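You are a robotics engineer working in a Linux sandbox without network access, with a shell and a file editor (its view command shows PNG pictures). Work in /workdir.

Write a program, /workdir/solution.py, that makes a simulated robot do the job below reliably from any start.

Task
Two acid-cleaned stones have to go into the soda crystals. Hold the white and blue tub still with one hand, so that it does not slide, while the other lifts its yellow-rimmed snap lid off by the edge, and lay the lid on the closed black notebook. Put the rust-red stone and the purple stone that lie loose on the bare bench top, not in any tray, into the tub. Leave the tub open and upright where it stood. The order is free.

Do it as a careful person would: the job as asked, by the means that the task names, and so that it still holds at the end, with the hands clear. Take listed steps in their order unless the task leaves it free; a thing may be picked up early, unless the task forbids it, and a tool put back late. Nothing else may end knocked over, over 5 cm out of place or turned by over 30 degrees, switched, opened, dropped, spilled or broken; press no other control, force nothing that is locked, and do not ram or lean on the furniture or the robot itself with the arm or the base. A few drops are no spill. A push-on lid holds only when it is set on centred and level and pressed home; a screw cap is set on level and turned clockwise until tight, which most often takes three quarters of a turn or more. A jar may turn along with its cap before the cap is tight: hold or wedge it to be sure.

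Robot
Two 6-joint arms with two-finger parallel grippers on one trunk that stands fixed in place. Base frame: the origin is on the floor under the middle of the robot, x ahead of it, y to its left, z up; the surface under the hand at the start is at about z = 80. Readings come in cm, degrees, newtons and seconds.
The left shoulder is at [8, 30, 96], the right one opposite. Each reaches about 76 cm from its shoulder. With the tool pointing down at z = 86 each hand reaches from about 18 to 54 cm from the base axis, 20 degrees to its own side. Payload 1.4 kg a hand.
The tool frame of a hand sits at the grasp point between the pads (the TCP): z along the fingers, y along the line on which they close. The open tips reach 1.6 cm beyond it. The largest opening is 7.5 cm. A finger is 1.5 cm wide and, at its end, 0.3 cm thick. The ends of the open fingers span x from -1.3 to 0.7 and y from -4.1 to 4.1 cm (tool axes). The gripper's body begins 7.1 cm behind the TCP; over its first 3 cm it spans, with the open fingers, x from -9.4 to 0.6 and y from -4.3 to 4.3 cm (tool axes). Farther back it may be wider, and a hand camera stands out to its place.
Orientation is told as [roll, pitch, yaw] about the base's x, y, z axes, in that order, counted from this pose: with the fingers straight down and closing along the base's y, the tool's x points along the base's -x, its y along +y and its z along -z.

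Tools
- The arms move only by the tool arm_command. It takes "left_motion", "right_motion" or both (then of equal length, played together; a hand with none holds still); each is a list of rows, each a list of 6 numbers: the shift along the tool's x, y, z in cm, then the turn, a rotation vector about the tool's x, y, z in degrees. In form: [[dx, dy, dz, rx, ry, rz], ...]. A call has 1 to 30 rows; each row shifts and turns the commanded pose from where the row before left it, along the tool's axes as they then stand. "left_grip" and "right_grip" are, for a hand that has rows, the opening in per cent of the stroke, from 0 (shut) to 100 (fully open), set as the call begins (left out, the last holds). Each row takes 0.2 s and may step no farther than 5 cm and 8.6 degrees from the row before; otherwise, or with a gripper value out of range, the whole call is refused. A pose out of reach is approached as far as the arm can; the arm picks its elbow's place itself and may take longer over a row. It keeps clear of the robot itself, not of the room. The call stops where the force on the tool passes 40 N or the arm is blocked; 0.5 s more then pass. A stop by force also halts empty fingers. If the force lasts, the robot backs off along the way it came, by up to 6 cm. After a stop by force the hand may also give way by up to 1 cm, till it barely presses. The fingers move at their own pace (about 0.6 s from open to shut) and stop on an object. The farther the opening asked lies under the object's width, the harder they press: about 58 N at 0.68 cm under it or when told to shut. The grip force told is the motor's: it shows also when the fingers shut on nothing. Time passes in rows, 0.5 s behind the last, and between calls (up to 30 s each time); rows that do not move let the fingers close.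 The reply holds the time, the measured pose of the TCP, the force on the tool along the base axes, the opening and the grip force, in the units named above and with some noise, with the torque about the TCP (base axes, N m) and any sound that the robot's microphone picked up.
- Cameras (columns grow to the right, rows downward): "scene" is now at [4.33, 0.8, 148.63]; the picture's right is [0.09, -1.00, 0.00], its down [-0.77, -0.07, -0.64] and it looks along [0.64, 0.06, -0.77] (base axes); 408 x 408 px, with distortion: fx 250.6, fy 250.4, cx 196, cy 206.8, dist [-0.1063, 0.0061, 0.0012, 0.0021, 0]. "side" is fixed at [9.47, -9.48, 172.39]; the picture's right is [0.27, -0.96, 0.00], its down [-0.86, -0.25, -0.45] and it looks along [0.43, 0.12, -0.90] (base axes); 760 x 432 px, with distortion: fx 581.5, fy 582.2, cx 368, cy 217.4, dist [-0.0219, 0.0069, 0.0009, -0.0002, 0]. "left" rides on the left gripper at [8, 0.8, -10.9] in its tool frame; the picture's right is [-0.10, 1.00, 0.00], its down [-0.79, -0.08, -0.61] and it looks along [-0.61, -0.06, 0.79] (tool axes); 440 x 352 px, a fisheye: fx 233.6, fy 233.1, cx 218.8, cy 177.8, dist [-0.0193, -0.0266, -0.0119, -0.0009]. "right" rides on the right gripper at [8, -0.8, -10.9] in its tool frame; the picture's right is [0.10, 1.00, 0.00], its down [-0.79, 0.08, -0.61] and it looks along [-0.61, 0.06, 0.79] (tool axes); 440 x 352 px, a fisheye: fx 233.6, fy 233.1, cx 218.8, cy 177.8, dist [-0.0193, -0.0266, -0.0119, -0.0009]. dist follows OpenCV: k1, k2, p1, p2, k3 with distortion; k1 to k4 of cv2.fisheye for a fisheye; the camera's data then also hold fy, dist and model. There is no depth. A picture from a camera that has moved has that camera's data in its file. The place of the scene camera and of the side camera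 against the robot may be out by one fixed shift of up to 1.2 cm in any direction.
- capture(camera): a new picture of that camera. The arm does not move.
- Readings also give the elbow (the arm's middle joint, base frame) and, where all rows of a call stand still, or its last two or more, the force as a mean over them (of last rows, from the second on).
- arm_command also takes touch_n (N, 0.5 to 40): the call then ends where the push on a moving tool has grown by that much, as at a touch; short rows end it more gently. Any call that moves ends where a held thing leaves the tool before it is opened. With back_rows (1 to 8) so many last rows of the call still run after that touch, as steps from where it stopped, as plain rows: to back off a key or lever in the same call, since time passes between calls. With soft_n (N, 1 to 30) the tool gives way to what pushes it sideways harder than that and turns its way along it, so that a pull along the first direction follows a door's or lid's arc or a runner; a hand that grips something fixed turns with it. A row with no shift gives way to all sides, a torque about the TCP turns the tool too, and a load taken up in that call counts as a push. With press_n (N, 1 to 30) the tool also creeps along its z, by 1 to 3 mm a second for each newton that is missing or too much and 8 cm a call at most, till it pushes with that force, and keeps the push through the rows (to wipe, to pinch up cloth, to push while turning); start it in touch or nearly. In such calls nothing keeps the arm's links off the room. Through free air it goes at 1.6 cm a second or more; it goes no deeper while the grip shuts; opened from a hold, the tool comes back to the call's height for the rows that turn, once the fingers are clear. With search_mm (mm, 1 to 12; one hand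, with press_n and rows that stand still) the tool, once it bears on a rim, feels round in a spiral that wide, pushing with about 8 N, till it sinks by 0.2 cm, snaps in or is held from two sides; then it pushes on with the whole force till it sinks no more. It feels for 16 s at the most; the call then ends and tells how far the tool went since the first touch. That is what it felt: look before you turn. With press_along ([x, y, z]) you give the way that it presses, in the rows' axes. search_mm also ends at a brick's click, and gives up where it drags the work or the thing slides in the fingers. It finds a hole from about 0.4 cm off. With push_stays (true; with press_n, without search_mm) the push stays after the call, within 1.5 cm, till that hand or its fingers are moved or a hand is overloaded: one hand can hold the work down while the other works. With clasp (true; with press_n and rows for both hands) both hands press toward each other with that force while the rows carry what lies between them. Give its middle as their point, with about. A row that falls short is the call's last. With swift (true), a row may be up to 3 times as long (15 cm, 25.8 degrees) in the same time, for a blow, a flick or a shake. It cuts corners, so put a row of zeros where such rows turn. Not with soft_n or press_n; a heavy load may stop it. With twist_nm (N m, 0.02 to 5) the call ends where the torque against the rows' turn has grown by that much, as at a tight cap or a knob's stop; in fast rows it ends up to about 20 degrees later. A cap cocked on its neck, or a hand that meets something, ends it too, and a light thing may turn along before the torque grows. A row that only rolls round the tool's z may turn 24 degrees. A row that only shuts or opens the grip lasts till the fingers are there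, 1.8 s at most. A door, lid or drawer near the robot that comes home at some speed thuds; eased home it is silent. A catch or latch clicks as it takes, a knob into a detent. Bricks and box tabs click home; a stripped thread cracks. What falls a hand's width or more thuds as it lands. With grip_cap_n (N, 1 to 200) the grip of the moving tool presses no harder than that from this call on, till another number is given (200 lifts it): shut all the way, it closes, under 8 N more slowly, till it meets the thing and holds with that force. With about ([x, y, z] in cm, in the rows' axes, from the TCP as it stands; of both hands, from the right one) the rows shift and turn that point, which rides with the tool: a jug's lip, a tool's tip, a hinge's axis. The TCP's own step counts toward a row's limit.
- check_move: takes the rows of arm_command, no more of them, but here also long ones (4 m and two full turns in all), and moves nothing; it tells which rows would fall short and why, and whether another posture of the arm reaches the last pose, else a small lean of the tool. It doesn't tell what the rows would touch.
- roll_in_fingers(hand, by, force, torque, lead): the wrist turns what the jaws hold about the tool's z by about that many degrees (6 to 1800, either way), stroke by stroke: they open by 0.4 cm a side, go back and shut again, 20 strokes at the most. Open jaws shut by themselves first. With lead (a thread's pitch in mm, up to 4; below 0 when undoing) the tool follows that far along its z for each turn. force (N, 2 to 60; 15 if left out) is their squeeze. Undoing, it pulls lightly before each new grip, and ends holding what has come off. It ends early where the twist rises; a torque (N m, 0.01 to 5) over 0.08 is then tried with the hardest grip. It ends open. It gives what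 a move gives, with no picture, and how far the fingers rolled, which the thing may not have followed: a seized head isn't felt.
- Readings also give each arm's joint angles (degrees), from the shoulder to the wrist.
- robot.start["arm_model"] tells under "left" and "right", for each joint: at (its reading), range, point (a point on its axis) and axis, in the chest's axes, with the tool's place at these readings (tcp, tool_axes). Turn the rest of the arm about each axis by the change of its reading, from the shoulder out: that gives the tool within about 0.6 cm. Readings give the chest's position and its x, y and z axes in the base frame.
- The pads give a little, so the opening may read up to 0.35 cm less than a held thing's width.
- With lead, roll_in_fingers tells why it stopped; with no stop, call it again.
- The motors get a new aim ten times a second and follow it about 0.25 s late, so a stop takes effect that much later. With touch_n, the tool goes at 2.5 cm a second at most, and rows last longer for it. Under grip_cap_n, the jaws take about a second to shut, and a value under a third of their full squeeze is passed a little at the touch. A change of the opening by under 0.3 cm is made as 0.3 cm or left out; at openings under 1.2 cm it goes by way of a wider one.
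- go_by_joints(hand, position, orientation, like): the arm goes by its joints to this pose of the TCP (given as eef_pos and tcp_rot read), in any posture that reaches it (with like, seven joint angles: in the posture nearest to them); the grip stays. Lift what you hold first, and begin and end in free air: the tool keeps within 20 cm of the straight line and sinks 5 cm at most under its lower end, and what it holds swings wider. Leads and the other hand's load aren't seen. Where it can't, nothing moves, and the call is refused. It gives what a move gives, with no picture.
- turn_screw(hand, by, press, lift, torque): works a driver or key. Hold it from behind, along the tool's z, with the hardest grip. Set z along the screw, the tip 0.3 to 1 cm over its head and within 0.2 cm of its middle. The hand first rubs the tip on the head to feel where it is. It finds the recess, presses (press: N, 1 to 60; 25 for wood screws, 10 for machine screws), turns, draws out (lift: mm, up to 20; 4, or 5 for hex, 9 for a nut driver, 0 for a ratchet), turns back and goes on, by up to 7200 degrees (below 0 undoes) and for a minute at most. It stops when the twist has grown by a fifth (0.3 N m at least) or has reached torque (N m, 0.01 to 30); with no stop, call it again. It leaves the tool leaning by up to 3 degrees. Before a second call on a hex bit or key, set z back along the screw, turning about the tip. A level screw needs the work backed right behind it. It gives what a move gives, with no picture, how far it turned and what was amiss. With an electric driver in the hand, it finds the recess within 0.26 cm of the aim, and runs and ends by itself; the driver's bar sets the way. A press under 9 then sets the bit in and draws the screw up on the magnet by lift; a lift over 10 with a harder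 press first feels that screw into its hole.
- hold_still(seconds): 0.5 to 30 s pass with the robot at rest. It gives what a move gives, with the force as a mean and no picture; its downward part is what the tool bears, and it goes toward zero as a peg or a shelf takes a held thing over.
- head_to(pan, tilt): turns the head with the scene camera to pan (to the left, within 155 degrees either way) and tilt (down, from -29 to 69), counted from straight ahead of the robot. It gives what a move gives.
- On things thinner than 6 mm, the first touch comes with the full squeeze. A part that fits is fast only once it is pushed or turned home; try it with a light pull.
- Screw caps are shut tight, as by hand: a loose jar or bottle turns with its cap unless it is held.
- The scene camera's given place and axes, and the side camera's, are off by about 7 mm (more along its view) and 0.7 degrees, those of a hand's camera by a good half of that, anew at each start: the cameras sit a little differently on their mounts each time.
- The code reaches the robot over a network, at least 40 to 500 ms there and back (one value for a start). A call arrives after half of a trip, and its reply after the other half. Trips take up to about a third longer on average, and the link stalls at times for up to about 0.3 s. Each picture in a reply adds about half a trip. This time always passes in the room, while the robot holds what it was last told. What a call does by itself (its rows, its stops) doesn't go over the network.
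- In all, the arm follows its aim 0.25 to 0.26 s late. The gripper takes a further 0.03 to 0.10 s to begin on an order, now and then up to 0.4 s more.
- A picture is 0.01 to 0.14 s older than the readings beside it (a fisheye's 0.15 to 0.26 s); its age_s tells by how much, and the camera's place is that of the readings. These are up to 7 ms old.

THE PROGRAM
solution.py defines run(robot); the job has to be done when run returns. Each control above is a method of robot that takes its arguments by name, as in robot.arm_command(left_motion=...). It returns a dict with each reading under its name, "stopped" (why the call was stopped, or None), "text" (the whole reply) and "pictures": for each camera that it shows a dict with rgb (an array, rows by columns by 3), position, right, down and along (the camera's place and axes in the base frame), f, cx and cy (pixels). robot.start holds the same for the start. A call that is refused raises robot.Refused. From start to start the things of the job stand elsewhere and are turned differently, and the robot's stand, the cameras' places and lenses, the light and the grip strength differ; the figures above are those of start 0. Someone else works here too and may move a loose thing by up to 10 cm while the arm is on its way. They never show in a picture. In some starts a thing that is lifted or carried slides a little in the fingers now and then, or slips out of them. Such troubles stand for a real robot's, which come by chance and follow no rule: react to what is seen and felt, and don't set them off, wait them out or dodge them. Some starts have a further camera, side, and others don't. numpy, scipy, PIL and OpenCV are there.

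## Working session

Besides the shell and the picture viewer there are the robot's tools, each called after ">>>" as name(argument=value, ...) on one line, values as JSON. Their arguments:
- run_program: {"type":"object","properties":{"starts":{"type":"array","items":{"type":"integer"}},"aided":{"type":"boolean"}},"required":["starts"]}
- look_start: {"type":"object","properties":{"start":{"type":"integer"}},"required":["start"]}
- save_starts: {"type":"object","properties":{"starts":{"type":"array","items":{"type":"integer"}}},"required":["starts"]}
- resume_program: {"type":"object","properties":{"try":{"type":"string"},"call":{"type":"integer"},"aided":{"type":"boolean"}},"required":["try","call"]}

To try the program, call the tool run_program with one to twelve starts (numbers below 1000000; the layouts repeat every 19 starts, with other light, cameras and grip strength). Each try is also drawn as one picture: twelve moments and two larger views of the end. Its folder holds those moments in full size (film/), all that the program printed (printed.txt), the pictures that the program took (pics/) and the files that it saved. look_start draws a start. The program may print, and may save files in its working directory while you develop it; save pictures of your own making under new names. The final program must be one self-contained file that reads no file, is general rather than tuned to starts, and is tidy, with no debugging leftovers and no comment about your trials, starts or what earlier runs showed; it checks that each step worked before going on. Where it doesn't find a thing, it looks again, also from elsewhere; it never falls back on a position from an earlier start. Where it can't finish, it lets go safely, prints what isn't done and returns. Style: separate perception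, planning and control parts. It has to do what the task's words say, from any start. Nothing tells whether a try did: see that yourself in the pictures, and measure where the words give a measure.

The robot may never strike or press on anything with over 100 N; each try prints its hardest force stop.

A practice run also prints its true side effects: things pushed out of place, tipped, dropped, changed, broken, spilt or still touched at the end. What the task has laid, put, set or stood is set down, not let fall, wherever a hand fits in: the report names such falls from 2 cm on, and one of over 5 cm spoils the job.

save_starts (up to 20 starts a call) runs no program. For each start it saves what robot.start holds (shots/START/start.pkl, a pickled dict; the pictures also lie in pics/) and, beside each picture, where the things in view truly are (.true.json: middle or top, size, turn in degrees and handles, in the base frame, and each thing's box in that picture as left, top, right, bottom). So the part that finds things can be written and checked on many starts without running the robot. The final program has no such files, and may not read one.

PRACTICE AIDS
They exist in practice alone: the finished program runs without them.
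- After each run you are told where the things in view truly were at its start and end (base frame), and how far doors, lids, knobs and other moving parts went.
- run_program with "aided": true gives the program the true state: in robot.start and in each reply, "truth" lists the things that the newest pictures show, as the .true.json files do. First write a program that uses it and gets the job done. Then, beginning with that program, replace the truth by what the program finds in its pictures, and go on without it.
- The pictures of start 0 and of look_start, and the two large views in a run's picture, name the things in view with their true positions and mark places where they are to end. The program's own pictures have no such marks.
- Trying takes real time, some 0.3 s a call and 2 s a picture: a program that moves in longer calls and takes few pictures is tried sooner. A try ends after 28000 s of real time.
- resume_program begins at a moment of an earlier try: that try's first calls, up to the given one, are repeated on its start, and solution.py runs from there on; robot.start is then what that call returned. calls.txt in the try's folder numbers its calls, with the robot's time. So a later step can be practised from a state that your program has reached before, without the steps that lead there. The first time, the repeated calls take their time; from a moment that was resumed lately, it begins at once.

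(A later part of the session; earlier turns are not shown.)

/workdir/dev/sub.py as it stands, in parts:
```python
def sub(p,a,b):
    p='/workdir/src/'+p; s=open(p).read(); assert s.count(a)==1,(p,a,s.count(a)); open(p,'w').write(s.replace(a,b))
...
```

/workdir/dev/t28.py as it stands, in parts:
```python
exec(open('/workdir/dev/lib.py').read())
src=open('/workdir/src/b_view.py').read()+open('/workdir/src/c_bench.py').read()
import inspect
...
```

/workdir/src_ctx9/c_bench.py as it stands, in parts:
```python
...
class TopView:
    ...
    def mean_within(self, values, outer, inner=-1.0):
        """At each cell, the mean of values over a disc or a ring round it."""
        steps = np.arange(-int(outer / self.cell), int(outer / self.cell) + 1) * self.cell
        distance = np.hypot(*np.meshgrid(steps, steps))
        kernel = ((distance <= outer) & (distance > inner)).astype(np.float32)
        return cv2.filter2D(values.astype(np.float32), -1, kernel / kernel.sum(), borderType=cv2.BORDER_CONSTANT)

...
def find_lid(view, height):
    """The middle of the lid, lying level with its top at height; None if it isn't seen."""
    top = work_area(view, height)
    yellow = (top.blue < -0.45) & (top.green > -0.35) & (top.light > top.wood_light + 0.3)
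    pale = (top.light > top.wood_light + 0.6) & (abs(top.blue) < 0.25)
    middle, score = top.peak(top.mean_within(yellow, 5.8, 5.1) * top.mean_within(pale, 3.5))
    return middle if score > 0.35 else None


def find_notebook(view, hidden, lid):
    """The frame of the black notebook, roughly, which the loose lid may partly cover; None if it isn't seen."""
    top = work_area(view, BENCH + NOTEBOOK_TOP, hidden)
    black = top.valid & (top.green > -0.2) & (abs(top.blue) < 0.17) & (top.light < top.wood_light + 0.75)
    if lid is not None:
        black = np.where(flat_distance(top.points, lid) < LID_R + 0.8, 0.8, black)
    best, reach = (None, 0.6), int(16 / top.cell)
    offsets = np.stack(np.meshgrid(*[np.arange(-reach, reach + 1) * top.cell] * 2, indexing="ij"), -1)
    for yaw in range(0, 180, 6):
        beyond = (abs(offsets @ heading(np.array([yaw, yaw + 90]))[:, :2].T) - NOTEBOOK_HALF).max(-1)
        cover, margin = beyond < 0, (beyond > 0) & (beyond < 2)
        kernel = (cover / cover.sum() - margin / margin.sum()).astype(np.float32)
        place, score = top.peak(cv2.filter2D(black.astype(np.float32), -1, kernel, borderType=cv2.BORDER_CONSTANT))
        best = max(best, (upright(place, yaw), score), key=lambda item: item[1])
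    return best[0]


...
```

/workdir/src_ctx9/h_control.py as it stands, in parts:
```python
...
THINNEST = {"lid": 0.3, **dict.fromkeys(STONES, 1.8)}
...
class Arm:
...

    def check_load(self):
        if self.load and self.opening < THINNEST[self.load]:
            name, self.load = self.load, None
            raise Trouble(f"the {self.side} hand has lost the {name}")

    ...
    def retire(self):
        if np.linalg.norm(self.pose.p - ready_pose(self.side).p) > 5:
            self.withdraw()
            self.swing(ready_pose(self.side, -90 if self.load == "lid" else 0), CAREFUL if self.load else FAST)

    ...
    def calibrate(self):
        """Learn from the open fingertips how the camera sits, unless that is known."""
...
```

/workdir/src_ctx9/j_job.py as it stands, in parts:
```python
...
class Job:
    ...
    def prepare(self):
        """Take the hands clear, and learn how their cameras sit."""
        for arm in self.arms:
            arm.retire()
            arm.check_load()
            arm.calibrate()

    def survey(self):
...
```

```bash
cd /workdir && cat > /tmp/e.py <<'E'
exec(open('/workdir/dev/sub.py').read())
sub('c_bench.py','''    """The middle of the lid, lying level with its top at height; None if it isn't seen."""''','''    """The middle of the lid, lying level and either way up with its top at height; None if it isn't seen."""''')
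sub('c_bench.py','top.mean_within(pale, 3.5))','top.mean_within(pale | yellow, 3.5))')
sub('c_bench.py','LID_R + 0.8, 0.8, black)\n    best, reach = (None, 0.6)','LID_R + 0.8, 0.6, black)\n    best, reach = (None, 0.52)')
sub('j_job.py','''            arm.retire()
            arm.check_load()
            arm.calibrate()''','''            arm.retire()
            if not arm.holds():
                arm.load = None
            arm.calibrate()''')
sub('h_control.py','''    def check_load(self):
        if self.load and self.opening < THINNEST[self.load]:''','''    def holds(self):
        return self.load is not None and self.opening >= THINNEST[self.load]

    def check_load(self):
        if self.load and not self.holds():''')
E
python3 /tmp/e.py && dev/build.sh && echo ok
```

```text
ok
```

>>> run_program(starts=[200,201,202,203,204,205,206,207,208,209,210,211])

```text
start 200: the program ran to its end; ended at 301 s after 229 calls; force stops 0; side effects: none; picture: runs/050_start200/film.png
truly, at the start (base frame, cm): soda crystals tub middle [50.5, 13.0, 85.4], turned 133.0 degrees; field-found jasper middle [55.6, -19.7, 81.4], turned -109.0 degrees; field-found fluorite middle [54.9, -7.2, 81.4], turned 121.0 degrees; notebook middle [52.0, 30.0, 80.6], turned -90.0 degrees; lid middle [50.5, 13.0, 90.6], turned 133.0 degrees; red agate geode middle [71.5, 30.5, 81.9], turned -90.0 degrees; green stilbite note middle [71.2, 23.4, 80.8], its own corners [[69.0, 26.4, 80.8], [68.9, 20.6, 80.8], [74.1, 21.7, 80.8], [73.8, 25.5, 80.8]], 100% lying open; dark blue dyed geode half middle [71.1, 39.9, 81.7], turned -90.0 degrees; peach stilbite on basalt middle [71.8, 23.2, 82.0], turned -90.0 degrees; narrow geode half middle [72.6, 33.2, 81.7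], turned -90.0 degrees; microfibre cloth middle [53.1, -60.1, 80.3], its own corners [[36.5, -43.1, 80.3], [36.3, -75.5, 80.4], [68.6, -76.3, 80.3], [68.8, -44.0, 80.5]], 100% lying open; small bismuth bar middle [70.3, 14.9, 81.2], turned -90.0 degrees; steel pin magnet middle [74.0, -24.0, 81.3], turned -90.0 degrees; pink geodes note middle [72.5, 40.3, 80.8], its own corners [[69.6, 42.6, 80.8], [70.4, 37.7, 80.8], [74.7, 37.7, 80.8], [75.5, 42.6, 80.8]], 100% lying open; nail brush middle [71.0, -46.0, 81.7], turned -80.0 degrees; green bismuth note middle [72.4, 17.0, 80.8], its own corners [[70.1, 19.3, 80.9], [69.6, 15.1, 80.8], [74.8, 14.3, 80.8], [74.6, 19.8, 80.8]], 100% lying open
truly, at the end (base frame, cm): soda crystals tub middle [51.0, 12.8, 85.4], turned 128.0 degrees; field-found jasper middle [53.9, 13.6, 83.1], turned -74.0 degrees; field-found fluorite middle [51.1, 12.9, 82.7], turned 139.0 degrees; lid middle [51.7, 29.6, 81.8], turned 154.0 degrees; notebook middle [51.9, 30.1, 80.6], turned -90.0 degrees; nail brush middle [71.0, -46.0, 81.7], turned -80.0 degrees; microfibre cloth middle [53.1, -60.1, 80.3], its own corners [[36.5, -43.1, 80.3], [36.3, -75.5, 80.4], [68.6, -76.3, 80.3], [68.8, -44.0, 80.5]], 100% lying open; dark blue dyed geode half middle [71.1, 39.9, 81.7], turned -90.0 degrees; red agate geode middle [71.5, 30.5, 81.9], turned -90.0 degrees; narrow geode half middle [72.6, 33.2, 81.7], turned -90.0 degrees; steel pin magnet middle [74.0, -24.0, 81.3], turned -90.0 degrees; round desert rose middle [70.5, 51.0, 82.7], turned -90.0 degrees
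Looking again, as the rust-red stone isn't where it was seen.
Done.

start 201: the program ran to its end; ended at 241 s after 177 calls; force stops 0; side effects: none; picture: runs/050_start201/film.png
truly, at the start (base frame, cm): soda crystals tub middle [43.7, 12.3, 85.4], turned 16.0 degrees; field-found jasper middle [48.4, -4.9, 81.4], turned 146.0 degrees; field-found fluorite middle [61.6, 9.1, 81.4], turned 29.0 degrees; notebook middle [52.0, 40.0, 80.6], turned -90.0 degrees; lid middle [43.7, 12.3, 90.6], turned 16.0 degrees; microfibre cloth middle [53.1, -50.1, 80.3], its own corners [[36.5, -33.1, 80.3], [36.3, -65.5, 80.4], [68.6, -66.3, 80.3], [68.8, -34.0, 80.5]], 100% lying open; nail brush middle [71.0, -36.0, 81.7], turned -80.0 degrees; green stilbite note middle [71.2, 33.4, 80.8], its own corners [[69.0, 36.4, 80.8], [68.9, 30.6, 80.8], [74.1, 31.7, 80.8], [73.8, 35.5, 80.8]], 100% lying open; peach stilbite on basalt middle [71.8, 33.2, 82.0], turned -90.0 degrees; green bismuth note middle [72.4, 27.0, 80.8], its own corners [[70.1, 29.3, 80.9], [69.6, 25.1, 80.8], [74.8, 24.3, 80.8], [74.6, 29.8, 80.8]], 100% lying open; bismuth crystal middle [72.2, 25.6, 81.6], turned -90.0 degrees; red agate geode middle [71.5, 40.5, 81.9], turned -90.0 degrees; big amethyst cluster middle [71.2, 17.7, 82.9], turned -90.0 degrees; alabaster slab middle [75.9, 27.0, 81.4], turned -90.0 degrees; long dark amethyst middle [75.5, 20.9, 82.4], turned -90.0 degrees; blue agate slice middle [76.4, 36.5, 81.1], turned -90.0 degrees
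truly, at the end (base frame, cm): soda crystals tub middle [44.3, 11.5, 85.4], turned 11.0 degrees; field-found jasper middle [44.9, 10.7, 82.9], turned 165.0 degrees; field-found fluorite middle [43.7, 14.6, 82.7], turned 34.0 degrees; lid middle [51.9, 39.5, 81.8], turned 37.0 degrees; notebook middle [52.0, 40.0, 80.6], turned -90.0 degrees; microfibre cloth middle [53.1, -50.1, 80.3], its own corners [[36.5, -33.1, 80.3], [36.3, -65.5, 80.4], [68.6, -66.3, 80.3], [68.8, -34.0, 80.5]], 100% lying open; nail brush middle [71.0, -36.0, 81.7], turned -80.0 degrees; red agate geode middle [71.5, 40.5, 81.9], turned -90.0 degrees; peach stilbite on basalt middle [71.8, 33.2, 82.0], turned -90.0 degrees; green stilbite note middle [71.2, 33.4, 80.8], its own corners [[69.0, 36.4, 80.8], [68.9, 30.6, 80.8], [74.1, 31.7, 80.8], [73.8, 35.5, 80.8]], 100% lying open; bismuth crystal middle [72.2, 25.6, 81.6], turned -90.0 degrees; green bismuth note middle [72.4, 27.0, 80.8], its own corners [[70.1, 29.3, 80.9], [69.6, 25.1, 80.8], [74.8, 24.3, 80.8], [74.6, 29.8, 80.8]], 100% lying open; big amethyst cluster middle [71.2, 17.7, 82.9], turned -90.0 degrees; wide pink geode half middle [77.2, 43.1, 82.2], turned -90.0 degrees; blue agate slice middle [76.4, 36.5, 81.1], turned -90.0 degrees; small grey geode half middle [75.4, 46.9, 81.6], turned -90.0 degrees
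Done.

start 202: the program ran to its end; ended at 230 s after 192 calls; force stops 0; side effects: none; picture: runs/050_start202/film.png
truly, at the start (base frame, cm): soda crystals tub middle [44.1, 16.7, 85.4], turned 76.0 degrees; field-found jasper middle [37.5, -9.1, 81.4], turned -104.0 degrees; field-found fluorite middle [52.9, -5.7, 81.4], turned 117.0 degrees; notebook middle [47.0, 35.0, 80.6], turned -90.0 degrees; lid middle [44.1, 16.7, 90.6], turned 76.0 degrees; microfibre cloth middle [48.1, -55.1, 80.3], its own corners [[31.5, -38.1, 80.3], [31.3, -70.5, 80.4], [63.6, -71.3, 80.3], [63.8, -39.0, 80.5]], 100% lying open; green stilbite note middle [66.2, 28.4, 80.8], its own corners [[64.0, 31.4, 80.8], [63.9, 25.6, 80.8], [69.1, 26.7, 80.8], [68.8, 30.5, 80.8]], 100% lying open; peach stilbite on basalt middle [66.8, 28.2, 82.0], turned -90.0 degrees; nail brush middle [66.0, -41.0, 81.7], turned -80.0 degrees; green bismuth note middle [67.4, 22.0, 80.8], its own corners [[65.1, 24.3, 80.9], [64.6, 20.1, 80.8], [69.8, 19.3, 80.8], [69.6, 24.8, 80.8]], 100% lying open; bismuth crystal middle [67.2, 20.6, 81.6], turned -90.0 degrees; dark blue dyed geode half middle [66.1, 44.9, 81.7], turned -90.0 degrees; steel pin magnet middle [69.0, -19.0, 81.3], turned -90.0 degrees; big amethyst cluster middle [66.2, 12.7, 82.9], turned -90.0 degrees; pink geodes note middle [67.5, 45.3, 80.8], its own corners [[64.6, 47.6, 80.8], [65.4, 42.7, 80.8], [69.7, 42.7, 80.8], [70.5, 47.6, 80.8]], 100% lying open; blue agate slice middle [71.4, 31.5, 81.1], turned -90.0 degrees
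truly, at the end (base frame, cm): soda crystals tub middle [44.5, 16.2, 85.4], turned 76.0 degrees; field-found jasper middle [44.4, 17.0, 82.9], turned -50.0 degrees; field-found fluorite middle [41.9, 15.0, 83.0], turned 137.0 degrees; nail brush middle [66.0, -41.0, 81.7], turned -80.0 degrees; lid middle [46.5, 34.5, 81.8], turned 99.0 degrees; notebook middle [47.0, 35.0, 80.6], turned -90.0 degrees; microfibre cloth middle [48.1, -55.1, 80.3], its own corners [[31.5, -38.1, 80.3], [31.3, -70.5, 80.4], [63.6, -71.3, 80.3], [63.8, -39.0, 80.5]], 100% lying open; steel pin magnet middle [69.0, -19.0, 81.3], turned -90.0 degrees; dark blue dyed geode half middle [66.1, 44.9, 81.7], turned -90.0 degrees; peach stilbite on basalt middle [66.8, 28.2, 82.0], turned -90.0 degrees; green stilbite note middle [66.2, 28.4, 80.8], its own corners [[64.0, 31.4, 80.8], [63.9, 25.6, 80.8], [69.1, 26.7, 80.8], [68.8, 30.5, 80.8]], 100% lying open; pink geodes note middle [67.5, 45.3, 80.8], its own corners [[64.6, 47.6, 80.8], [65.4, 42.7, 80.8], [69.7, 42.7, 80.8], [70.5, 47.6, 80.8]], 100% lying open; teal dyed geode half middle [68.7, 47.2, 81.7], turned -90.0 degrees; small grey geode half middle [70.4, 41.9, 81.6], turned -90.0 degrees; wide pink geode half middle [72.2, 38.1, 82.2], turned -90.0 degrees; green bismuth note middle [67.4, 22.0, 80.8], its own corners [[65.1, 24.3, 80.9], [64.6, 20.1, 80.8], [69.8, 19.3, 80.8], [69.6, 24.8, 80.8]], 100% lying open
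Done.

start 203: the program ran to its end; ended at 264 s after 188 calls; force stops 0; side effects: none; picture: runs/050_start203/film.png
truly, at the start (base frame, cm): soda crystals tub middle [46.9, -0.1, 85.4], turned -171.0 degrees; field-found jasper middle [58.6, -0.6, 81.4], turned 86.0 degrees; field-found fluorite middle [67.3, -2.0, 81.4], turned -122.0 degrees; notebook middle [52.0, 35.0, 80.6], turned -90.0 degrees; microfibre cloth middle [53.1, -55.1, 80.3], its own corners [[36.5, -38.1, 80.3], [36.3, -70.5, 80.4], [68.6, -71.3, 80.3], [68.8, -39.0, 80.5]], 100% lying open; lid middle [46.9, -0.1, 90.6], turned -171.0 degrees; green stilbite note middle [71.2, 28.4, 80.8], its own corners [[69.0, 31.4, 80.8], [68.9, 25.6, 80.8], [74.1, 26.7, 80.8], [73.8, 30.5, 80.8]], 100% lying open; peach stilbite on basalt middle [71.8, 28.2, 82.0], turned -90.0 degrees; red agate geode middle [71.5, 35.5, 81.9], turned -90.0 degrees; nail brush middle [71.0, -41.0, 81.7], turned -80.0 degrees; green bismuth note middle [72.4, 22.0, 80.8], its own corners [[70.1, 24.3, 80.9], [69.6, 20.1, 80.8], [74.8, 19.3, 80.8], [74.6, 24.8, 80.8]], 100% lying open; narrow geode half middle [72.6, 38.2, 81.7], turned -90.0 degrees; bismuth crystal middle [72.2, 20.6, 81.6], turned -90.0 degrees; dark blue dyed geode half middle [71.1, 44.9, 81.7], turned -90.0 degrees; big amethyst cluster middle [71.2, 12.7, 82.9], turned -90.0 degrees; steel pin magnet middle [74.0, -19.0, 81.3], turned -90.0 degrees
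truly, at the end (base frame, cm): soda crystals tub middle [46.1, -0.7, 85.4], turned -173.0 degrees; field-found jasper middle [43.1, -0.6, 83.4], turned 97.0 degrees; field-found fluorite middle [46.0, -0.7, 82.7], turned -126.0 degrees; lid middle [51.5, 34.1, 81.8], turned -147.0 degrees; notebook middle [51.9, 35.1, 80.6], turned -90.0 degrees; microfibre cloth middle [53.1, -55.1, 80.3], its own corners [[36.5, -38.1, 80.3], [36.3, -70.5, 80.4], [68.6, -71.3, 80.3], [68.8, -39.0, 80.5]], 100% lying open; nail brush middle [71.0, -41.0, 81.7], turned -80.0 degrees; red agate geode middle [71.5, 35.5, 81.9], turned -90.0 degrees; dark blue dyed geode half middle [71.1, 44.9, 81.7], turned -90.0 degrees; narrow geode half middle [72.6, 38.2, 81.7], turned -90.0 degrees; peach stilbite on basalt middle [71.8, 28.2, 82.0], turned -90.0 degrees; green stilbite note middle [71.2, 28.4, 80.8], its own corners [[69.0, 31.4, 80.8], [68.9, 25.6, 80.8], [74.1, 26.7, 80.8], [73.8, 30.5, 80.8]], 100% lying open; pink geodes note middle [72.5, 45.3, 80.8], its own corners [[69.6, 47.6, 80.8], [70.4, 42.7, 80.8], [74.7, 42.7, 80.8], [75.5, 47.6, 80.8]], 100% lying open; teal dyed geode half middle [73.7, 47.2, 81.7], turned -90.0 degrees; small grey geode half middle [75.4, 41.9, 81.6], turned -90.0 degrees; wide pink geode half middle [77.2, 38.1, 82.2], turned -90.0 degrees
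Done.

start 204: the program ran to its end; ended at 302 s after 196 calls; force stops 0; side effects: none; picture: runs/050_start204/film.png
truly, at the start (base frame, cm): soda crystals tub middle [43.0, 12.3, 85.4], turned -30.0 degrees; field-found jasper middle [56.7, -13.6, 81.4], turned -64.0 degrees; field-found fluorite middle [55.1, -1.2, 81.4], turned 47.0 degrees; notebook middle [52.0, 35.0, 80.6], turned -90.0 degrees; lid middle [43.0, 12.3, 90.6], turned -30.0 degrees; microfibre cloth middle [53.1, -55.1, 80.3], its own corners [[36.5, -38.1, 80.3], [36.3, -70.5, 80.4], [68.6, -71.3, 80.3], [68.8, -39.0, 80.5]], 100% lying open; green stilbite note middle [71.2, 28.4, 80.8], its own corners [[69.0, 31.4, 80.8], [68.9, 25.6, 80.8], [74.1, 26.7, 80.8], [73.8, 30.5, 80.8]], 100% lying open; peach stilbite on basalt middle [71.8, 28.2, 82.0], turned -90.0 degrees; small bismuth bar middle [70.3, 19.9, 81.2], turned -90.0 degrees; red agate geode middle [71.5, 35.5, 81.9], turned -90.0 degrees; nail brush middle [71.0, -41.0, 81.7], turned -80.0 degrees; green bismuth note middle [72.4, 22.0, 80.8], its own corners [[70.1, 24.3, 80.9], [69.6, 20.1, 80.8], [74.8, 19.3, 80.8], [74.6, 24.8, 80.8]], 100% lying open; bismuth crystal middle [72.2, 20.6, 81.6], turned -90.0 degrees; narrow geode half middle [72.6, 38.2, 81.7], turned -90.0 degrees; dark blue dyed geode half middle [71.1, 44.9, 81.7], turned -90.0 degrees; big amethyst cluster middle [71.2, 12.7, 82.9], turned -90.0 degrees
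truly, at the end (base frame, cm): soda crystals tub middle [43.2, 11.9, 85.4], turned -31.0 degrees; field-found jasper middle [43.0, 12.5, 82.7], turned -32.0 degrees; field-found fluorite middle [44.8, 9.1, 83.0], turned 7.0 degrees; lid middle [52.5, 34.4, 81.8], turned -11.0 degrees; notebook middle [51.9, 35.1, 80.6], turned -90.0 degrees; red agate geode middle [71.5, 35.5, 81.9], turned -90.0 degrees; dark blue dyed geode half middle [71.1, 44.9, 81.7], turned -90.0 degrees; narrow geode half middle [72.6, 38.2, 81.7], turned -90.0 degrees; peach stilbite on basalt middle [71.8, 28.2, 82.0], turned -90.0 degrees; microfibre cloth middle [53.1, -55.1, 80.3], its own corners [[36.5, -38.1, 80.3], [36.3, -70.5, 80.4], [68.6, -71.3, 80.3], [68.8, -39.0, 80.5]], 100% lying open; green stilbite note middle [71.2, 28.4, 80.8], its own corners [[69.0, 31.4, 80.8], [68.9, 25.6, 80.8], [74.1, 26.7, 80.8], [73.8, 30.5, 80.8]], 100% lying open; nail brush middle [71.0, -41.0, 81.7], turned -80.0 degrees; pink geodes note middle [72.5, 45.3, 80.8], its own corners [[69.6, 47.6, 80.8], [70.4, 42.7, 80.8], [74.7, 42.7, 80.8], [75.5, 47.6, 80.8]], 100% lying open; small bismuth bar middle [70.3, 19.9, 81.2], turned -90.0 degrees; teal dyed geode half middle [73.7, 47.2, 81.7], turned -90.0 degrees; small grey geode half middle [75.4, 41.9, 81.6], turned -90.0 degrees
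Done.

start 205: the program ran to its end; ended at 313 s after 226 calls; force stops 0; side effects: none; picture: runs/050_start205/film.png
truly, at the start (base frame, cm): soda crystals tub middle [55.7, 6.6, 85.4], turned -178.0 degrees; field-found jasper middle [58.2, -5.6, 81.4], turned 172.0 degrees; field-found fluorite middle [62.9, -13.7, 81.4], turned -168.0 degrees; notebook middle [52.0, 30.0, 80.6], turned -90.0 degrees; lid middle [55.7, 6.6, 90.6], turned -178.0 degrees; red agate geode middle [71.5, 30.5, 81.9], turned -90.0 degrees; green stilbite note middle [71.2, 23.4, 80.8], its own corners [[69.0, 26.4, 80.8], [68.9, 20.6, 80.8], [74.1, 21.7, 80.8], [73.8, 25.5, 80.8]], 100% lying open; peach stilbite on basalt middle [71.8, 23.2, 82.0], turned -90.0 degrees; microfibre cloth middle [53.1, -60.1, 80.3], its own corners [[36.5, -43.1, 80.3], [36.3, -75.5, 80.4], [68.6, -76.3, 80.3], [68.8, -44.0, 80.5]], 100% lying open; small bismuth bar middle [70.3, 14.9, 81.2], turned -90.0 degrees; nail brush middle [71.0, -46.0, 81.7], turned -80.0 degrees; steel pin magnet middle [74.0, -24.0, 81.3], turned -90.0 degrees; green bismuth note middle [72.4, 17.0, 80.8], its own corners [[70.1, 19.3, 80.9], [69.6, 15.1, 80.8], [74.8, 14.3, 80.8], [74.6, 19.8, 80.8]], 100% lying open; bismuth crystal middle [72.2, 15.6, 81.6], turned -90.0 degrees; small grey geode half middle [75.4, 36.9, 81.6], turned -90.0 degrees; blue agate slice middle [76.4, 26.5, 81.1], turned -90.0 degrees
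truly, at the end (base frame, cm): soda crystals tub middle [55.8, 6.0, 85.4], turned -177.0 degrees; field-found jasper middle [57.7, 5.5, 82.7], turned 133.0 degrees; field-found fluorite middle [56.6, 2.8, 83.4], turned -136.0 degrees; lid middle [51.8, 29.3, 81.8], turned -153.0 degrees; notebook middle [51.9, 30.1, 80.6], turned -90.0 degrees; nail brush middle [71.0, -46.0, 81.7], turned -80.0 degrees; red agate geode middle [71.5, 30.5, 81.9], turned -90.0 degrees; microfibre cloth middle [53.1, -60.1, 80.3], its own corners [[36.5, -43.1, 80.3], [36.3, -75.5, 80.4], [68.6, -76.3, 80.3], [68.8, -44.0, 80.5]], 100% lying open; teal dyed geode half middle [73.7, 42.2, 81.7], turned -90.0 degrees; peach stilbite on basalt middle [71.8, 23.2, 82.0], turned -90.0 degrees; small grey geode half middle [75.4, 36.9, 81.6], turned -90.0 degrees; green stilbite note middle [71.2, 23.4, 80.8], its own corners [[69.0, 26.4, 80.8], [68.9, 20.6, 80.8], [74.1, 21.7, 80.8], [73.8, 25.5, 80.8]], 100% lying open; steel pin magnet middle [74.0, -24.0, 81.3], turned -90.0 degrees; gypsum fan middle [73.3, 49.5, 82.3], turned -90.0 degrees; wide pink geode half middle [77.2, 33.1, 82.2], turned -90.0 degrees
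Done.

start 206: the program ran to its end; ended at 273 s after 205 calls; force stops 0; side effects: none; picture: runs/050_start206/film.png
truly, at the start (base frame, cm): soda crystals tub middle [43.9, 0.2, 85.4], turned 39.0 degrees; field-found jasper middle [48.9, -12.2, 81.4], turned -157.0 degrees; field-found fluorite middle [62.3, -3.4, 81.4], turned 168.0 degrees; notebook middle [47.0, 30.0, 80.6], turned -90.0 degrees; red agate geode middle [66.5, 30.5, 81.9], turned -90.0 degrees; green stilbite note middle [66.2, 23.4, 80.8], its own corners [[64.0, 26.4, 80.8], [63.9, 20.6, 80.8], [69.1, 21.7, 80.8], [68.8, 25.5, 80.8]], 100% lying open; peach stilbite on basalt middle [66.8, 23.2, 82.0], turned -90.0 degrees; narrow geode half middle [67.6, 33.2, 81.7], turned -90.0 degrees; dark blue dyed geode half middle [66.1, 39.9, 81.7], turned -90.0 degrees; lid middle [43.9, 0.2, 90.6], turned 39.0 degrees; small bismuth bar middle [65.3, 14.9, 81.2], turned -90.0 degrees; pink geodes note middle [67.5, 40.3, 80.8], its own corners [[64.6, 42.6, 80.8], [65.4, 37.7, 80.8], [69.7, 37.7, 80.8], [70.5, 42.6, 80.8]], 100% lying open; steel pin magnet middle [69.0, -24.0, 81.3], turned -90.0 degrees; green bismuth note middle [67.4, 17.0, 80.8], its own corners [[65.1, 19.3, 80.9], [64.6, 15.1, 80.8], [69.8, 14.3, 80.8], [69.6, 19.8, 80.8]], 100% lying open; nail brush middle [66.0, -46.0, 81.7], turned -80.0 degrees; bismuth crystal middle [67.2, 15.6, 81.6], turned -90.0 degrees
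truly, at the end (base frame, cm): soda crystals tub middle [44.4, 0.1, 85.4], turned 37.0 degrees; field-found jasper middle [45.4, 0.9, 82.7], turned -146.0 degrees; field-found fluorite middle [47.6, -0.7, 83.2], turned -66.0 degrees; lid middle [47.1, 29.3, 81.8], turned 59.0 degrees; notebook middle [46.9, 30.0, 80.6], turned -90.0 degrees; nail brush middle [66.0, -46.0, 81.7], turned -80.0 degrees; dark blue dyed geode half middle [66.1, 39.9, 81.7], turned -90.0 degrees; red agate geode middle [66.5, 30.5, 81.9], turned -90.0 degrees; narrow geode half middle [67.6, 33.2, 81.7], turned -90.0 degrees; steel pin magnet middle [69.0, -24.0, 81.3], turned -90.0 degrees; teal dyed geode half middle [68.7, 42.2, 81.7], turned -90.0 degrees; pink geodes note middle [67.5, 40.3, 80.8], its own corners [[64.6, 42.6, 80.8], [65.4, 37.7, 80.8], [69.7, 37.7, 80.8], [70.5, 42.6, 80.8]], 100% lying open; round desert rose middle [65.5, 51.0, 82.7], turned -90.0 degrees; peach stilbite on basalt middle [66.8, 23.2, 82.0], turned -90.0 degrees; small grey geode half middle [70.4, 36.9, 81.6], turned -90.0 degrees; microfibre cloth middle [48.1, -60.1, 80.3], its own corners [[31.5, -43.1, 80.3], [31.3, -75.5, 80.4], [63.6, -76.3, 80.3], [63.8, -44.0, 80.5]], 100% lying open
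Looking again, as the right arm stopped in row 11 (right hand): the held thing left the tool; the commanded pose is now the measured one.
Looking again, as no stone is found on the bench.
Done.

start 207: the program ran to its end; ended at 227 s after 184 calls; force stops 0; side effects: none; picture: runs/050_start207/film.png
truly, at the start (base frame, cm): soda crystals tub middle [42.3, 13.0, 85.4], turned 176.0 degrees; field-found jasper middle [46.5, -10.2, 81.4], turned -144.0 degrees; field-found fluorite middle [64.1, -12.4, 81.4], turned 164.0 degrees; notebook middle [52.0, 35.0, 80.6], turned -90.0 degrees; lid middle [42.3, 13.0, 90.6], turned 176.0 degrees; microfibre cloth middle [53.1, -55.1, 80.3], its own corners [[36.5, -38.1, 80.3], [36.3, -70.5, 80.4], [68.6, -71.3, 80.3], [68.8, -39.0, 80.5]], 100% lying open; green stilbite note middle [71.2, 28.4, 80.8], its own corners [[69.0, 31.4, 80.8], [68.9, 25.6, 80.8], [74.1, 26.7, 80.8], [73.8, 30.5, 80.8]], 100% lying open; peach stilbite on basalt middle [71.8, 28.2, 82.0], turned -90.0 degrees; small bismuth bar middle [70.3, 19.9, 81.2], turned -90.0 degrees; red agate geode middle [71.5, 35.5, 81.9], turned -90.0 degrees; nail brush middle [71.0, -41.0, 81.7], turned -80.0 degrees; green bismuth note middle [72.4, 22.0, 80.8], its own corners [[70.1, 24.3, 80.9], [69.6, 20.1, 80.8], [74.8, 19.3, 80.8], [74.6, 24.8, 80.8]], 100% lying open; bismuth crystal middle [72.2, 20.6, 81.6], turned -90.0 degrees; narrow geode half middle [72.6, 38.2, 81.7], turned -90.0 degrees; big amethyst cluster middle [71.2, 12.7, 82.9], turned -90.0 degrees; pink geodes note middle [72.5, 45.3, 80.8], its own corners [[69.6, 47.6, 80.8], [70.4, 42.7, 80.8], [74.7, 42.7, 80.8], [75.5, 47.6, 80.8]], 100% lying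 open
truly, at the end (base frame, cm): soda crystals tub middle [42.6, 12.7, 85.4], turned 174.0 degrees; field-found jasper middle [43.5, 12.1, 82.9], turned -129.0 degrees; field-found fluorite middle [41.8, 15.6, 82.7], turned -156.0 degrees; lid middle [52.0, 34.5, 81.8], turned -167.0 degrees; notebook middle [51.9, 35.1, 80.6], turned -90.0 degrees; red agate geode middle [71.5, 35.5, 81.9], turned -90.0 degrees; microfibre cloth middle [53.1, -55.1, 80.3], its own corners [[36.5, -38.1, 80.3], [36.3, -70.5, 80.4], [68.6, -71.3, 80.3], [68.8, -39.0, 80.5]], 100% lying open; narrow geode half middle [72.6, 38.2, 81.7], turned -90.0 degrees; peach stilbite on basalt middle [71.8, 28.2, 82.0], turned -90.0 degrees; green stilbite note middle [71.2, 28.4, 80.8], its own corners [[69.0, 31.4, 80.8], [68.9, 25.6, 80.8], [74.1, 26.7, 80.8], [73.8, 30.5, 80.8]], 100% lying open; nail brush middle [71.0, -41.0, 81.7], turned -80.0 degrees; pink geodes note middle [72.5, 45.3, 80.8], its own corners [[69.6, 47.6, 80.8], [70.4, 42.7, 80.8], [74.7, 42.7, 80.8], [75.5, 47.6, 80.8]], 100% lying open; teal dyed geode half middle [73.7, 47.2, 81.7], turned -90.0 degrees; small grey geode half middle [75.4, 41.9, 81.6], turned -90.0 degrees; small bismuth bar middle [70.3, 19.9, 81.2], turned -90.0 degrees; wide pink geode half middle [77.2, 38.1, 82.2], turned -90.0 degrees
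Done.

start 208: the program ran to its end; ended at 261 s after 178 calls; force stops 0; side effects: none; picture: runs/050_start208/film.png
truly, at the start (base frame, cm): soda crystals tub middle [56.3, 14.1, 85.4], turned 68.0 degrees; field-found jasper middle [54.2, 0.4, 81.4], turned 60.0 degrees; field-found fluorite middle [62.7, -3.9, 81.4], turned -20.0 degrees; notebook middle [52.0, 40.0, 80.6], turned -90.0 degrees; lid middle [56.3, 14.1, 90.6], turned 68.0 degrees; microfibre cloth middle [53.1, -50.1, 80.3], its own corners [[36.5, -33.1, 80.3], [36.3, -65.5, 80.4], [68.6, -66.3, 80.3], [68.8, -34.0, 80.5]], 100% lying open; green stilbite note middle [71.2, 33.4, 80.8], its own corners [[69.0, 36.4, 80.8], [68.9, 30.6, 80.8], [74.1, 31.7, 80.8], [73.8, 35.5, 80.8]], 100% lying open; nail brush middle [71.0, -36.0, 81.7], turned -80.0 degrees; peach stilbite on basalt middle [71.8, 33.2, 82.0], turned -90.0 degrees; green bismuth note middle [72.4, 27.0, 80.8], its own corners [[70.1, 29.3, 80.9], [69.6, 25.1, 80.8], [74.8, 24.3, 80.8], [74.6, 29.8, 80.8]], 100% lying open; bismuth crystal middle [72.2, 25.6, 81.6], turned -90.0 degrees; red agate geode middle [71.5, 40.5, 81.9], turned -90.0 degrees; big amethyst cluster middle [71.2, 17.7, 82.9], turned -90.0 degrees; narrow geode half middle [72.6, 43.2, 81.7], turned -90.0 degrees; alabaster slab middle [75.9, 27.0, 81.4], turned -90.0 degrees; long dark amethyst middle [75.5, 20.9, 82.4], turned -90.0 degrees
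truly, at the end (base frame, cm): soda crystals tub middle [56.4, 13.7, 85.4], turned 68.0 degrees; field-found jasper middle [57.6, 13.8, 82.7], turned 51.0 degrees; field-found fluorite middle [58.1, 11.1, 83.6], turned -36.0 degrees; lid middle [51.6, 39.3, 81.8], turned 90.0 degrees; notebook middle [51.9, 40.1, 80.6], turned -90.0 degrees; microfibre cloth middle [53.1, -50.1, 80.3], its own corners [[36.5, -33.1, 80.3], [36.3, -65.5, 80.4], [68.6, -66.3, 80.3], [68.8, -34.0, 80.5]], 100% lying open; peach stilbite on basalt middle [71.8, 33.2, 82.0], turned -90.0 degrees; red agate geode middle [71.5, 40.5, 81.9], turned -90.0 degrees; nail brush middle [71.0, -36.0, 81.7], turned -80.0 degrees; green stilbite note middle [71.2, 33.4, 80.8], its own corners [[69.0, 36.4, 80.8], [68.9, 30.6, 80.8], [74.1, 31.7, 80.8], [73.8, 35.5, 80.8]], 100% lying open; narrow geode half middle [72.6, 43.2, 81.7], turned -90.0 degrees; dark blue dyed geode half middle [71.1, 49.9, 81.7], turned -90.0 degrees; bismuth crystal middle [72.2, 25.6, 81.6], turned -90.0 degrees; green bismuth note middle [72.4, 27.0, 80.8], its own corners [[70.1, 29.3, 80.9], [69.6, 25.1, 80.8], [74.8, 24.3, 80.8], [74.6, 29.8, 80.8]], 100% lying open; big amethyst cluster middle [71.2, 17.7, 82.9], turned -90.0 degrees; pink geodes note middle [72.5, 50.3, 80.8], its own corners [[69.6, 52.6, 80.8], [70.4, 47.7, 80.8], [74.7, 47.7, 80.8], [75.5, 52.6, 80.8]], 100% lying open
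Done.

start 209: the program ran to its end; ended at 325 s after 238 calls; force stops 0; side effects: none; picture: runs/050_start209/film.png
truly, at the start (base frame, cm): soda crystals tub middle [44.2, 16.5, 85.4], turned 25.0 degrees; field-found jasper middle [51.2, 4.4, 81.4], turned -169.0 degrees; field-found fluorite middle [54.9, -4.7, 81.4], turned 132.0 degrees; lid middle [44.2, 16.5, 90.6], turned 25.0 degrees; notebook middle [47.0, 40.0, 80.6], turned -90.0 degrees; microfibre cloth middle [48.1, -50.1, 80.3], its own corners [[31.5, -33.1, 80.3], [31.3, -65.5, 80.4], [63.6, -66.3, 80.3], [63.8, -34.0, 80.5]], 100% lying open; small bismuth bar middle [65.3, 24.9, 81.2], turned -90.0 degrees; nail brush middle [66.0, -36.0, 81.7], turned -80.0 degrees; green stilbite note middle [66.2, 33.4, 80.8], its own corners [[64.0, 36.4, 80.8], [63.9, 30.6, 80.8], [69.1, 31.7, 80.8], [68.8, 35.5, 80.8]], 100% lying open; peach stilbite on basalt middle [66.8, 33.2, 82.0], turned -90.0 degrees; green bismuth note middle [67.4, 27.0, 80.8], its own corners [[65.1, 29.3, 80.9], [64.6, 25.1, 80.8], [69.8, 24.3, 80.8], [69.6, 29.8, 80.8]], 100% lying open; bismuth crystal middle [67.2, 25.6, 81.6], turned -90.0 degrees; red agate geode middle [66.5, 40.5, 81.9], turned -90.0 degrees; big amethyst cluster middle [66.2, 17.7, 82.9], turned -90.0 degrees; narrow geode half middle [67.6, 43.2, 81.7], turned -90.0 degrees; alabaster slab middle [70.9, 27.0, 81.4], turned -90.0 degrees
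truly, at the end (base frame, cm): soda crystals tub middle [44.6, 16.2, 85.4], turned 29.0 degrees; field-found jasper middle [42.4, 17.5, 83.2], turned 39.0 degrees; field-found fluorite middle [45.7, 15.8, 82.7], turned 157.0 degrees; notebook middle [47.0, 40.0, 80.6], turned -90.0 degrees; microfibre cloth middle [48.1, -50.1, 80.3], its own corners [[31.5, -33.1, 80.3], [31.3, -65.5, 80.4], [63.6, -66.3, 80.3], [63.8, -34.0, 80.5]], 100% lying open; nail brush middle [66.0, -36.0, 81.7], turned -80.0 degrees; lid middle [42.2, 27.9, 81.2], turned 31.0 degrees; peach stilbite on basalt middle [66.8, 33.2, 82.0], turned -90.0 degrees; red agate geode middle [66.5, 40.5, 81.9], turned -90.0 degrees; green stilbite note middle [66.2, 33.4, 80.8], its own corners [[64.0, 36.4, 80.8], [63.9, 30.6, 80.8], [69.1, 31.7, 80.8], [68.8, 35.5, 80.8]], 100% lying open; narrow geode half middle [67.6, 43.2, 81.7], turned -90.0 degrees; small bismuth bar middle [65.3, 24.9, 81.2], turned -90.0 degrees; bismuth crystal middle [67.2, 25.6, 81.6], turned -90.0 degrees; dark blue dyed geode half middle [66.1, 49.9, 81.7], turned -90.0 degrees; green bismuth note middle [67.4, 27.0, 80.8], its own corners [[65.1, 29.3, 80.9], [64.6, 25.1, 80.8], [69.8, 24.3, 80.8], [69.6, 29.8, 80.8]], 100% lying open; wide pink geode half middle [72.2, 43.1, 82.2], turned -90.0 degrees
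Looking again, as the left arm stopped in row 8 (left hand): the held thing left the tool; the commanded pose is now the measured one.
Looking again, as the left hand doesn't see the tub where it stood.
Looking again, as the left arm stopped in row 3 (left hand): the arm was blocked; the commanded pose is now the measured one.
Looking again, as the right hand has lost the rust-red stone.
Looking again, as the right arm stopped in row 3 (right hand): the held thing left the tool; the commanded pose is now the measured one.
Looking again, as no stone is found on the bench.
Looking again, as the lid lies off the notebook.
Looking again, as the lid lies off the notebook.
Looking again, as the lid lies off the notebook.
Not done: the lid isn't on the notebook.

start 210: the program ran to its end; ended at 284 s after 239 calls; force stops 0; side effects: none; picture: runs/050_start210/film.png
truly, at the start (base frame, cm): soda crystals tub middle [63.1, 11.7, 85.4], turned 165.0 degrees; field-found jasper middle [53.4, -0.3, 81.4], turned -44.0 degrees; field-found fluorite middle [66.5, -15.5, 81.4], turned -166.0 degrees; notebook middle [57.0, 40.0, 80.6], turned -90.0 degrees; microfibre cloth middle [58.1, -50.1, 80.3], its own corners [[41.5, -33.1, 80.3], [41.3, -65.5, 80.4], [73.6, -66.3, 80.3], [73.8, -34.0, 80.5]], 100% lying open; lid middle [63.1, 11.7, 90.6], turned 165.0 degrees; small bismuth bar middle [75.3, 24.9, 81.2], turned -90.0 degrees; nail brush middle [76.0, -36.0, 81.7], turned -80.0 degrees; green stilbite note middle [76.2, 33.4, 80.8], its own corners [[74.0, 36.4, 80.8], [73.9, 30.6, 80.8], [79.1, 31.7, 80.8], [78.8, 35.5, 80.8]], 100% lying open; peach stilbite on basalt middle [76.8, 33.2, 82.0], turned -90.0 degrees; green bismuth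 note middle [77.4, 27.0, 80.8], its own corners [[75.1, 29.3, 80.9], [74.6, 25.1, 80.8], [79.8, 24.3, 80.8], [79.6, 29.8, 80.8]], 100% lying open; bismuth crystal middle [77.2, 25.6, 81.6], turned -90.0 degrees; red agate geode middle [76.5, 40.5, 81.9], turned -90.0 degrees; big amethyst cluster middle [76.2, 17.7, 82.9], turned -90.0 degrees; narrow geode half middle [77.6, 43.2, 81.7], turned -90.0 degrees; dark blue dyed geode half middle [76.1, 49.9, 81.7], turned -90.0 degrees
truly, at the end (base frame, cm): soda crystals tub middle [63.7, 11.4, 85.4], turned 165.0 degrees; field-found jasper middle [65.5, 11.3, 82.7], turned -19.0 degrees; field-found fluorite middle [65.1, 8.5, 83.3], turned -23.0 degrees; lid middle [57.1, 39.6, 81.8], turned -168.0 degrees; notebook middle [57.0, 40.0, 80.6], turned -90.0 degrees; microfibre cloth middle [58.1, -50.1, 80.3], its own corners [[41.5, -33.1, 80.3], [41.3, -65.5, 80.4], [73.6, -66.3, 80.3], [73.8, -34.0, 80.5]], 100% lying open; red agate geode middle [76.5, 40.5, 81.9], turned -90.0 degrees; peach stilbite on basalt middle [76.8, 33.2, 82.0], turned -90.0 degrees; nail brush middle [76.0, -36.0, 81.7], turned -80.0 degrees; green stilbite note middle [76.2, 33.4, 80.8], its own corners [[74.0, 36.4, 80.8], [73.9, 30.6, 80.8], [79.1, 31.7, 80.8], [78.8, 35.5, 80.8]], 100% lying open; small bismuth bar middle [75.3, 24.9, 81.2], turned -90.0 degrees; narrow geode half middle [77.6, 43.2, 81.7], turned -90.0 degrees; dark blue dyed geode half middle [76.1, 49.9, 81.7], turned -90.0 degrees; bismuth crystal middle [77.2, 25.6, 81.6], turned -90.0 degrees; green bismuth note middle [77.4, 27.0, 80.8], its own corners [[75.1, 29.3, 80.9], [74.6, 25.1, 80.8], [79.8, 24.3, 80.8], [79.6, 29.8, 80.8]], 100% lying open
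Done.

start 211: the program ran to its end; ended at 252 s after 204 calls; force stops 0; side effects: none; picture: runs/050_start211/film.png
truly, at the start (base frame, cm): soda crystals tub middle [42.9, -0.4, 85.4], turned 160.0 degrees; field-found jasper middle [56.8, -21.0, 81.4], turned -24.0 degrees; field-found fluorite middle [57.6, 2.6, 81.4], turned 76.0 degrees; notebook middle [47.0, 30.0, 80.6], turned -90.0 degrees; red agate geode middle [66.5, 30.5, 81.9], turned -90.0 degrees; green stilbite note middle [66.2, 23.4, 80.8], its own corners [[64.0, 26.4, 80.8], [63.9, 20.6, 80.8], [69.1, 21.7, 80.8], [68.8, 25.5, 80.8]], 100% lying open; narrow geode half middle [67.6, 33.2, 81.7], turned -90.0 degrees; peach stilbite on basalt middle [66.8, 23.2, 82.0], turned -90.0 degrees; lid middle [42.9, -0.4, 90.6], turned 160.0 degrees; pink geodes note middle [67.5, 40.3, 80.8], its own corners [[64.6, 42.6, 80.8], [65.4, 37.7, 80.8], [69.7, 37.7, 80.8], [70.5, 42.6, 80.8]], 100% lying open; steel pin magnet middle [69.0, -24.0, 81.3], turned -90.0 degrees; nail brush middle [66.0, -46.0, 81.7], turned -80.0 degrees; green bismuth note middle [67.4, 17.0, 80.8], its own corners [[65.1, 19.3, 80.9], [64.6, 15.1, 80.8], [69.8, 14.3, 80.8], [69.6, 19.8, 80.8]], 100% lying open; teal dyed geode half middle [68.7, 42.2, 81.7], turned -90.0 degrees; small grey geode half middle [70.4, 36.9, 81.6], turned -90.0 degrees; bismuth crystal middle [67.2, 15.6, 81.6], turned -90.0 degrees
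truly, at the end (base frame, cm): soda crystals tub middle [43.2, -1.0, 85.4], turned 162.0 degrees; field-found jasper middle [43.3, -0.5, 82.8], turned 6.0 degrees; field-found fluorite middle [44.4, -3.5, 83.2], turned 126.0 degrees; lid middle [46.9, 29.5, 81.8], turned -176.0 degrees; notebook middle [47.0, 30.0, 80.6], turned -90.0 degrees; red agate geode middle [66.5, 30.5, 81.9], turned -90.0 degrees; narrow geode half middle [67.6, 33.2, 81.7], turned -90.0 degrees; teal dyed geode half middle [68.7, 42.2, 81.7], turned -90.0 degrees; pink geodes note middle [67.5, 40.3, 80.8], its own corners [[64.6, 42.6, 80.8], [65.4, 37.7, 80.8], [69.7, 37.7, 80.8], [70.5, 42.6, 80.8]], 100% lying open; nail brush middle [66.0, -46.0, 81.7], turned -80.0 degrees; round desert rose middle [65.5, 51.0, 82.7], turned -90.0 degrees; small grey geode half middle [70.4, 36.9, 81.6], turned -90.0 degrees; peach stilbite on basalt middle [66.8, 23.2, 82.0], turned -90.0 degrees; green stilbite note middle [66.2, 23.4, 80.8], its own corners [[64.0, 26.4, 80.8], [63.9, 20.6, 80.8], [69.1, 21.7, 80.8], [68.8, 25.5, 80.8]], 100% lying open; wide pink geode half middle [72.2, 33.1, 82.2], turned -90.0 degrees; gypsum fan middle [68.3, 49.4, 82.3], turned -90.0 degrees
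Done.
```

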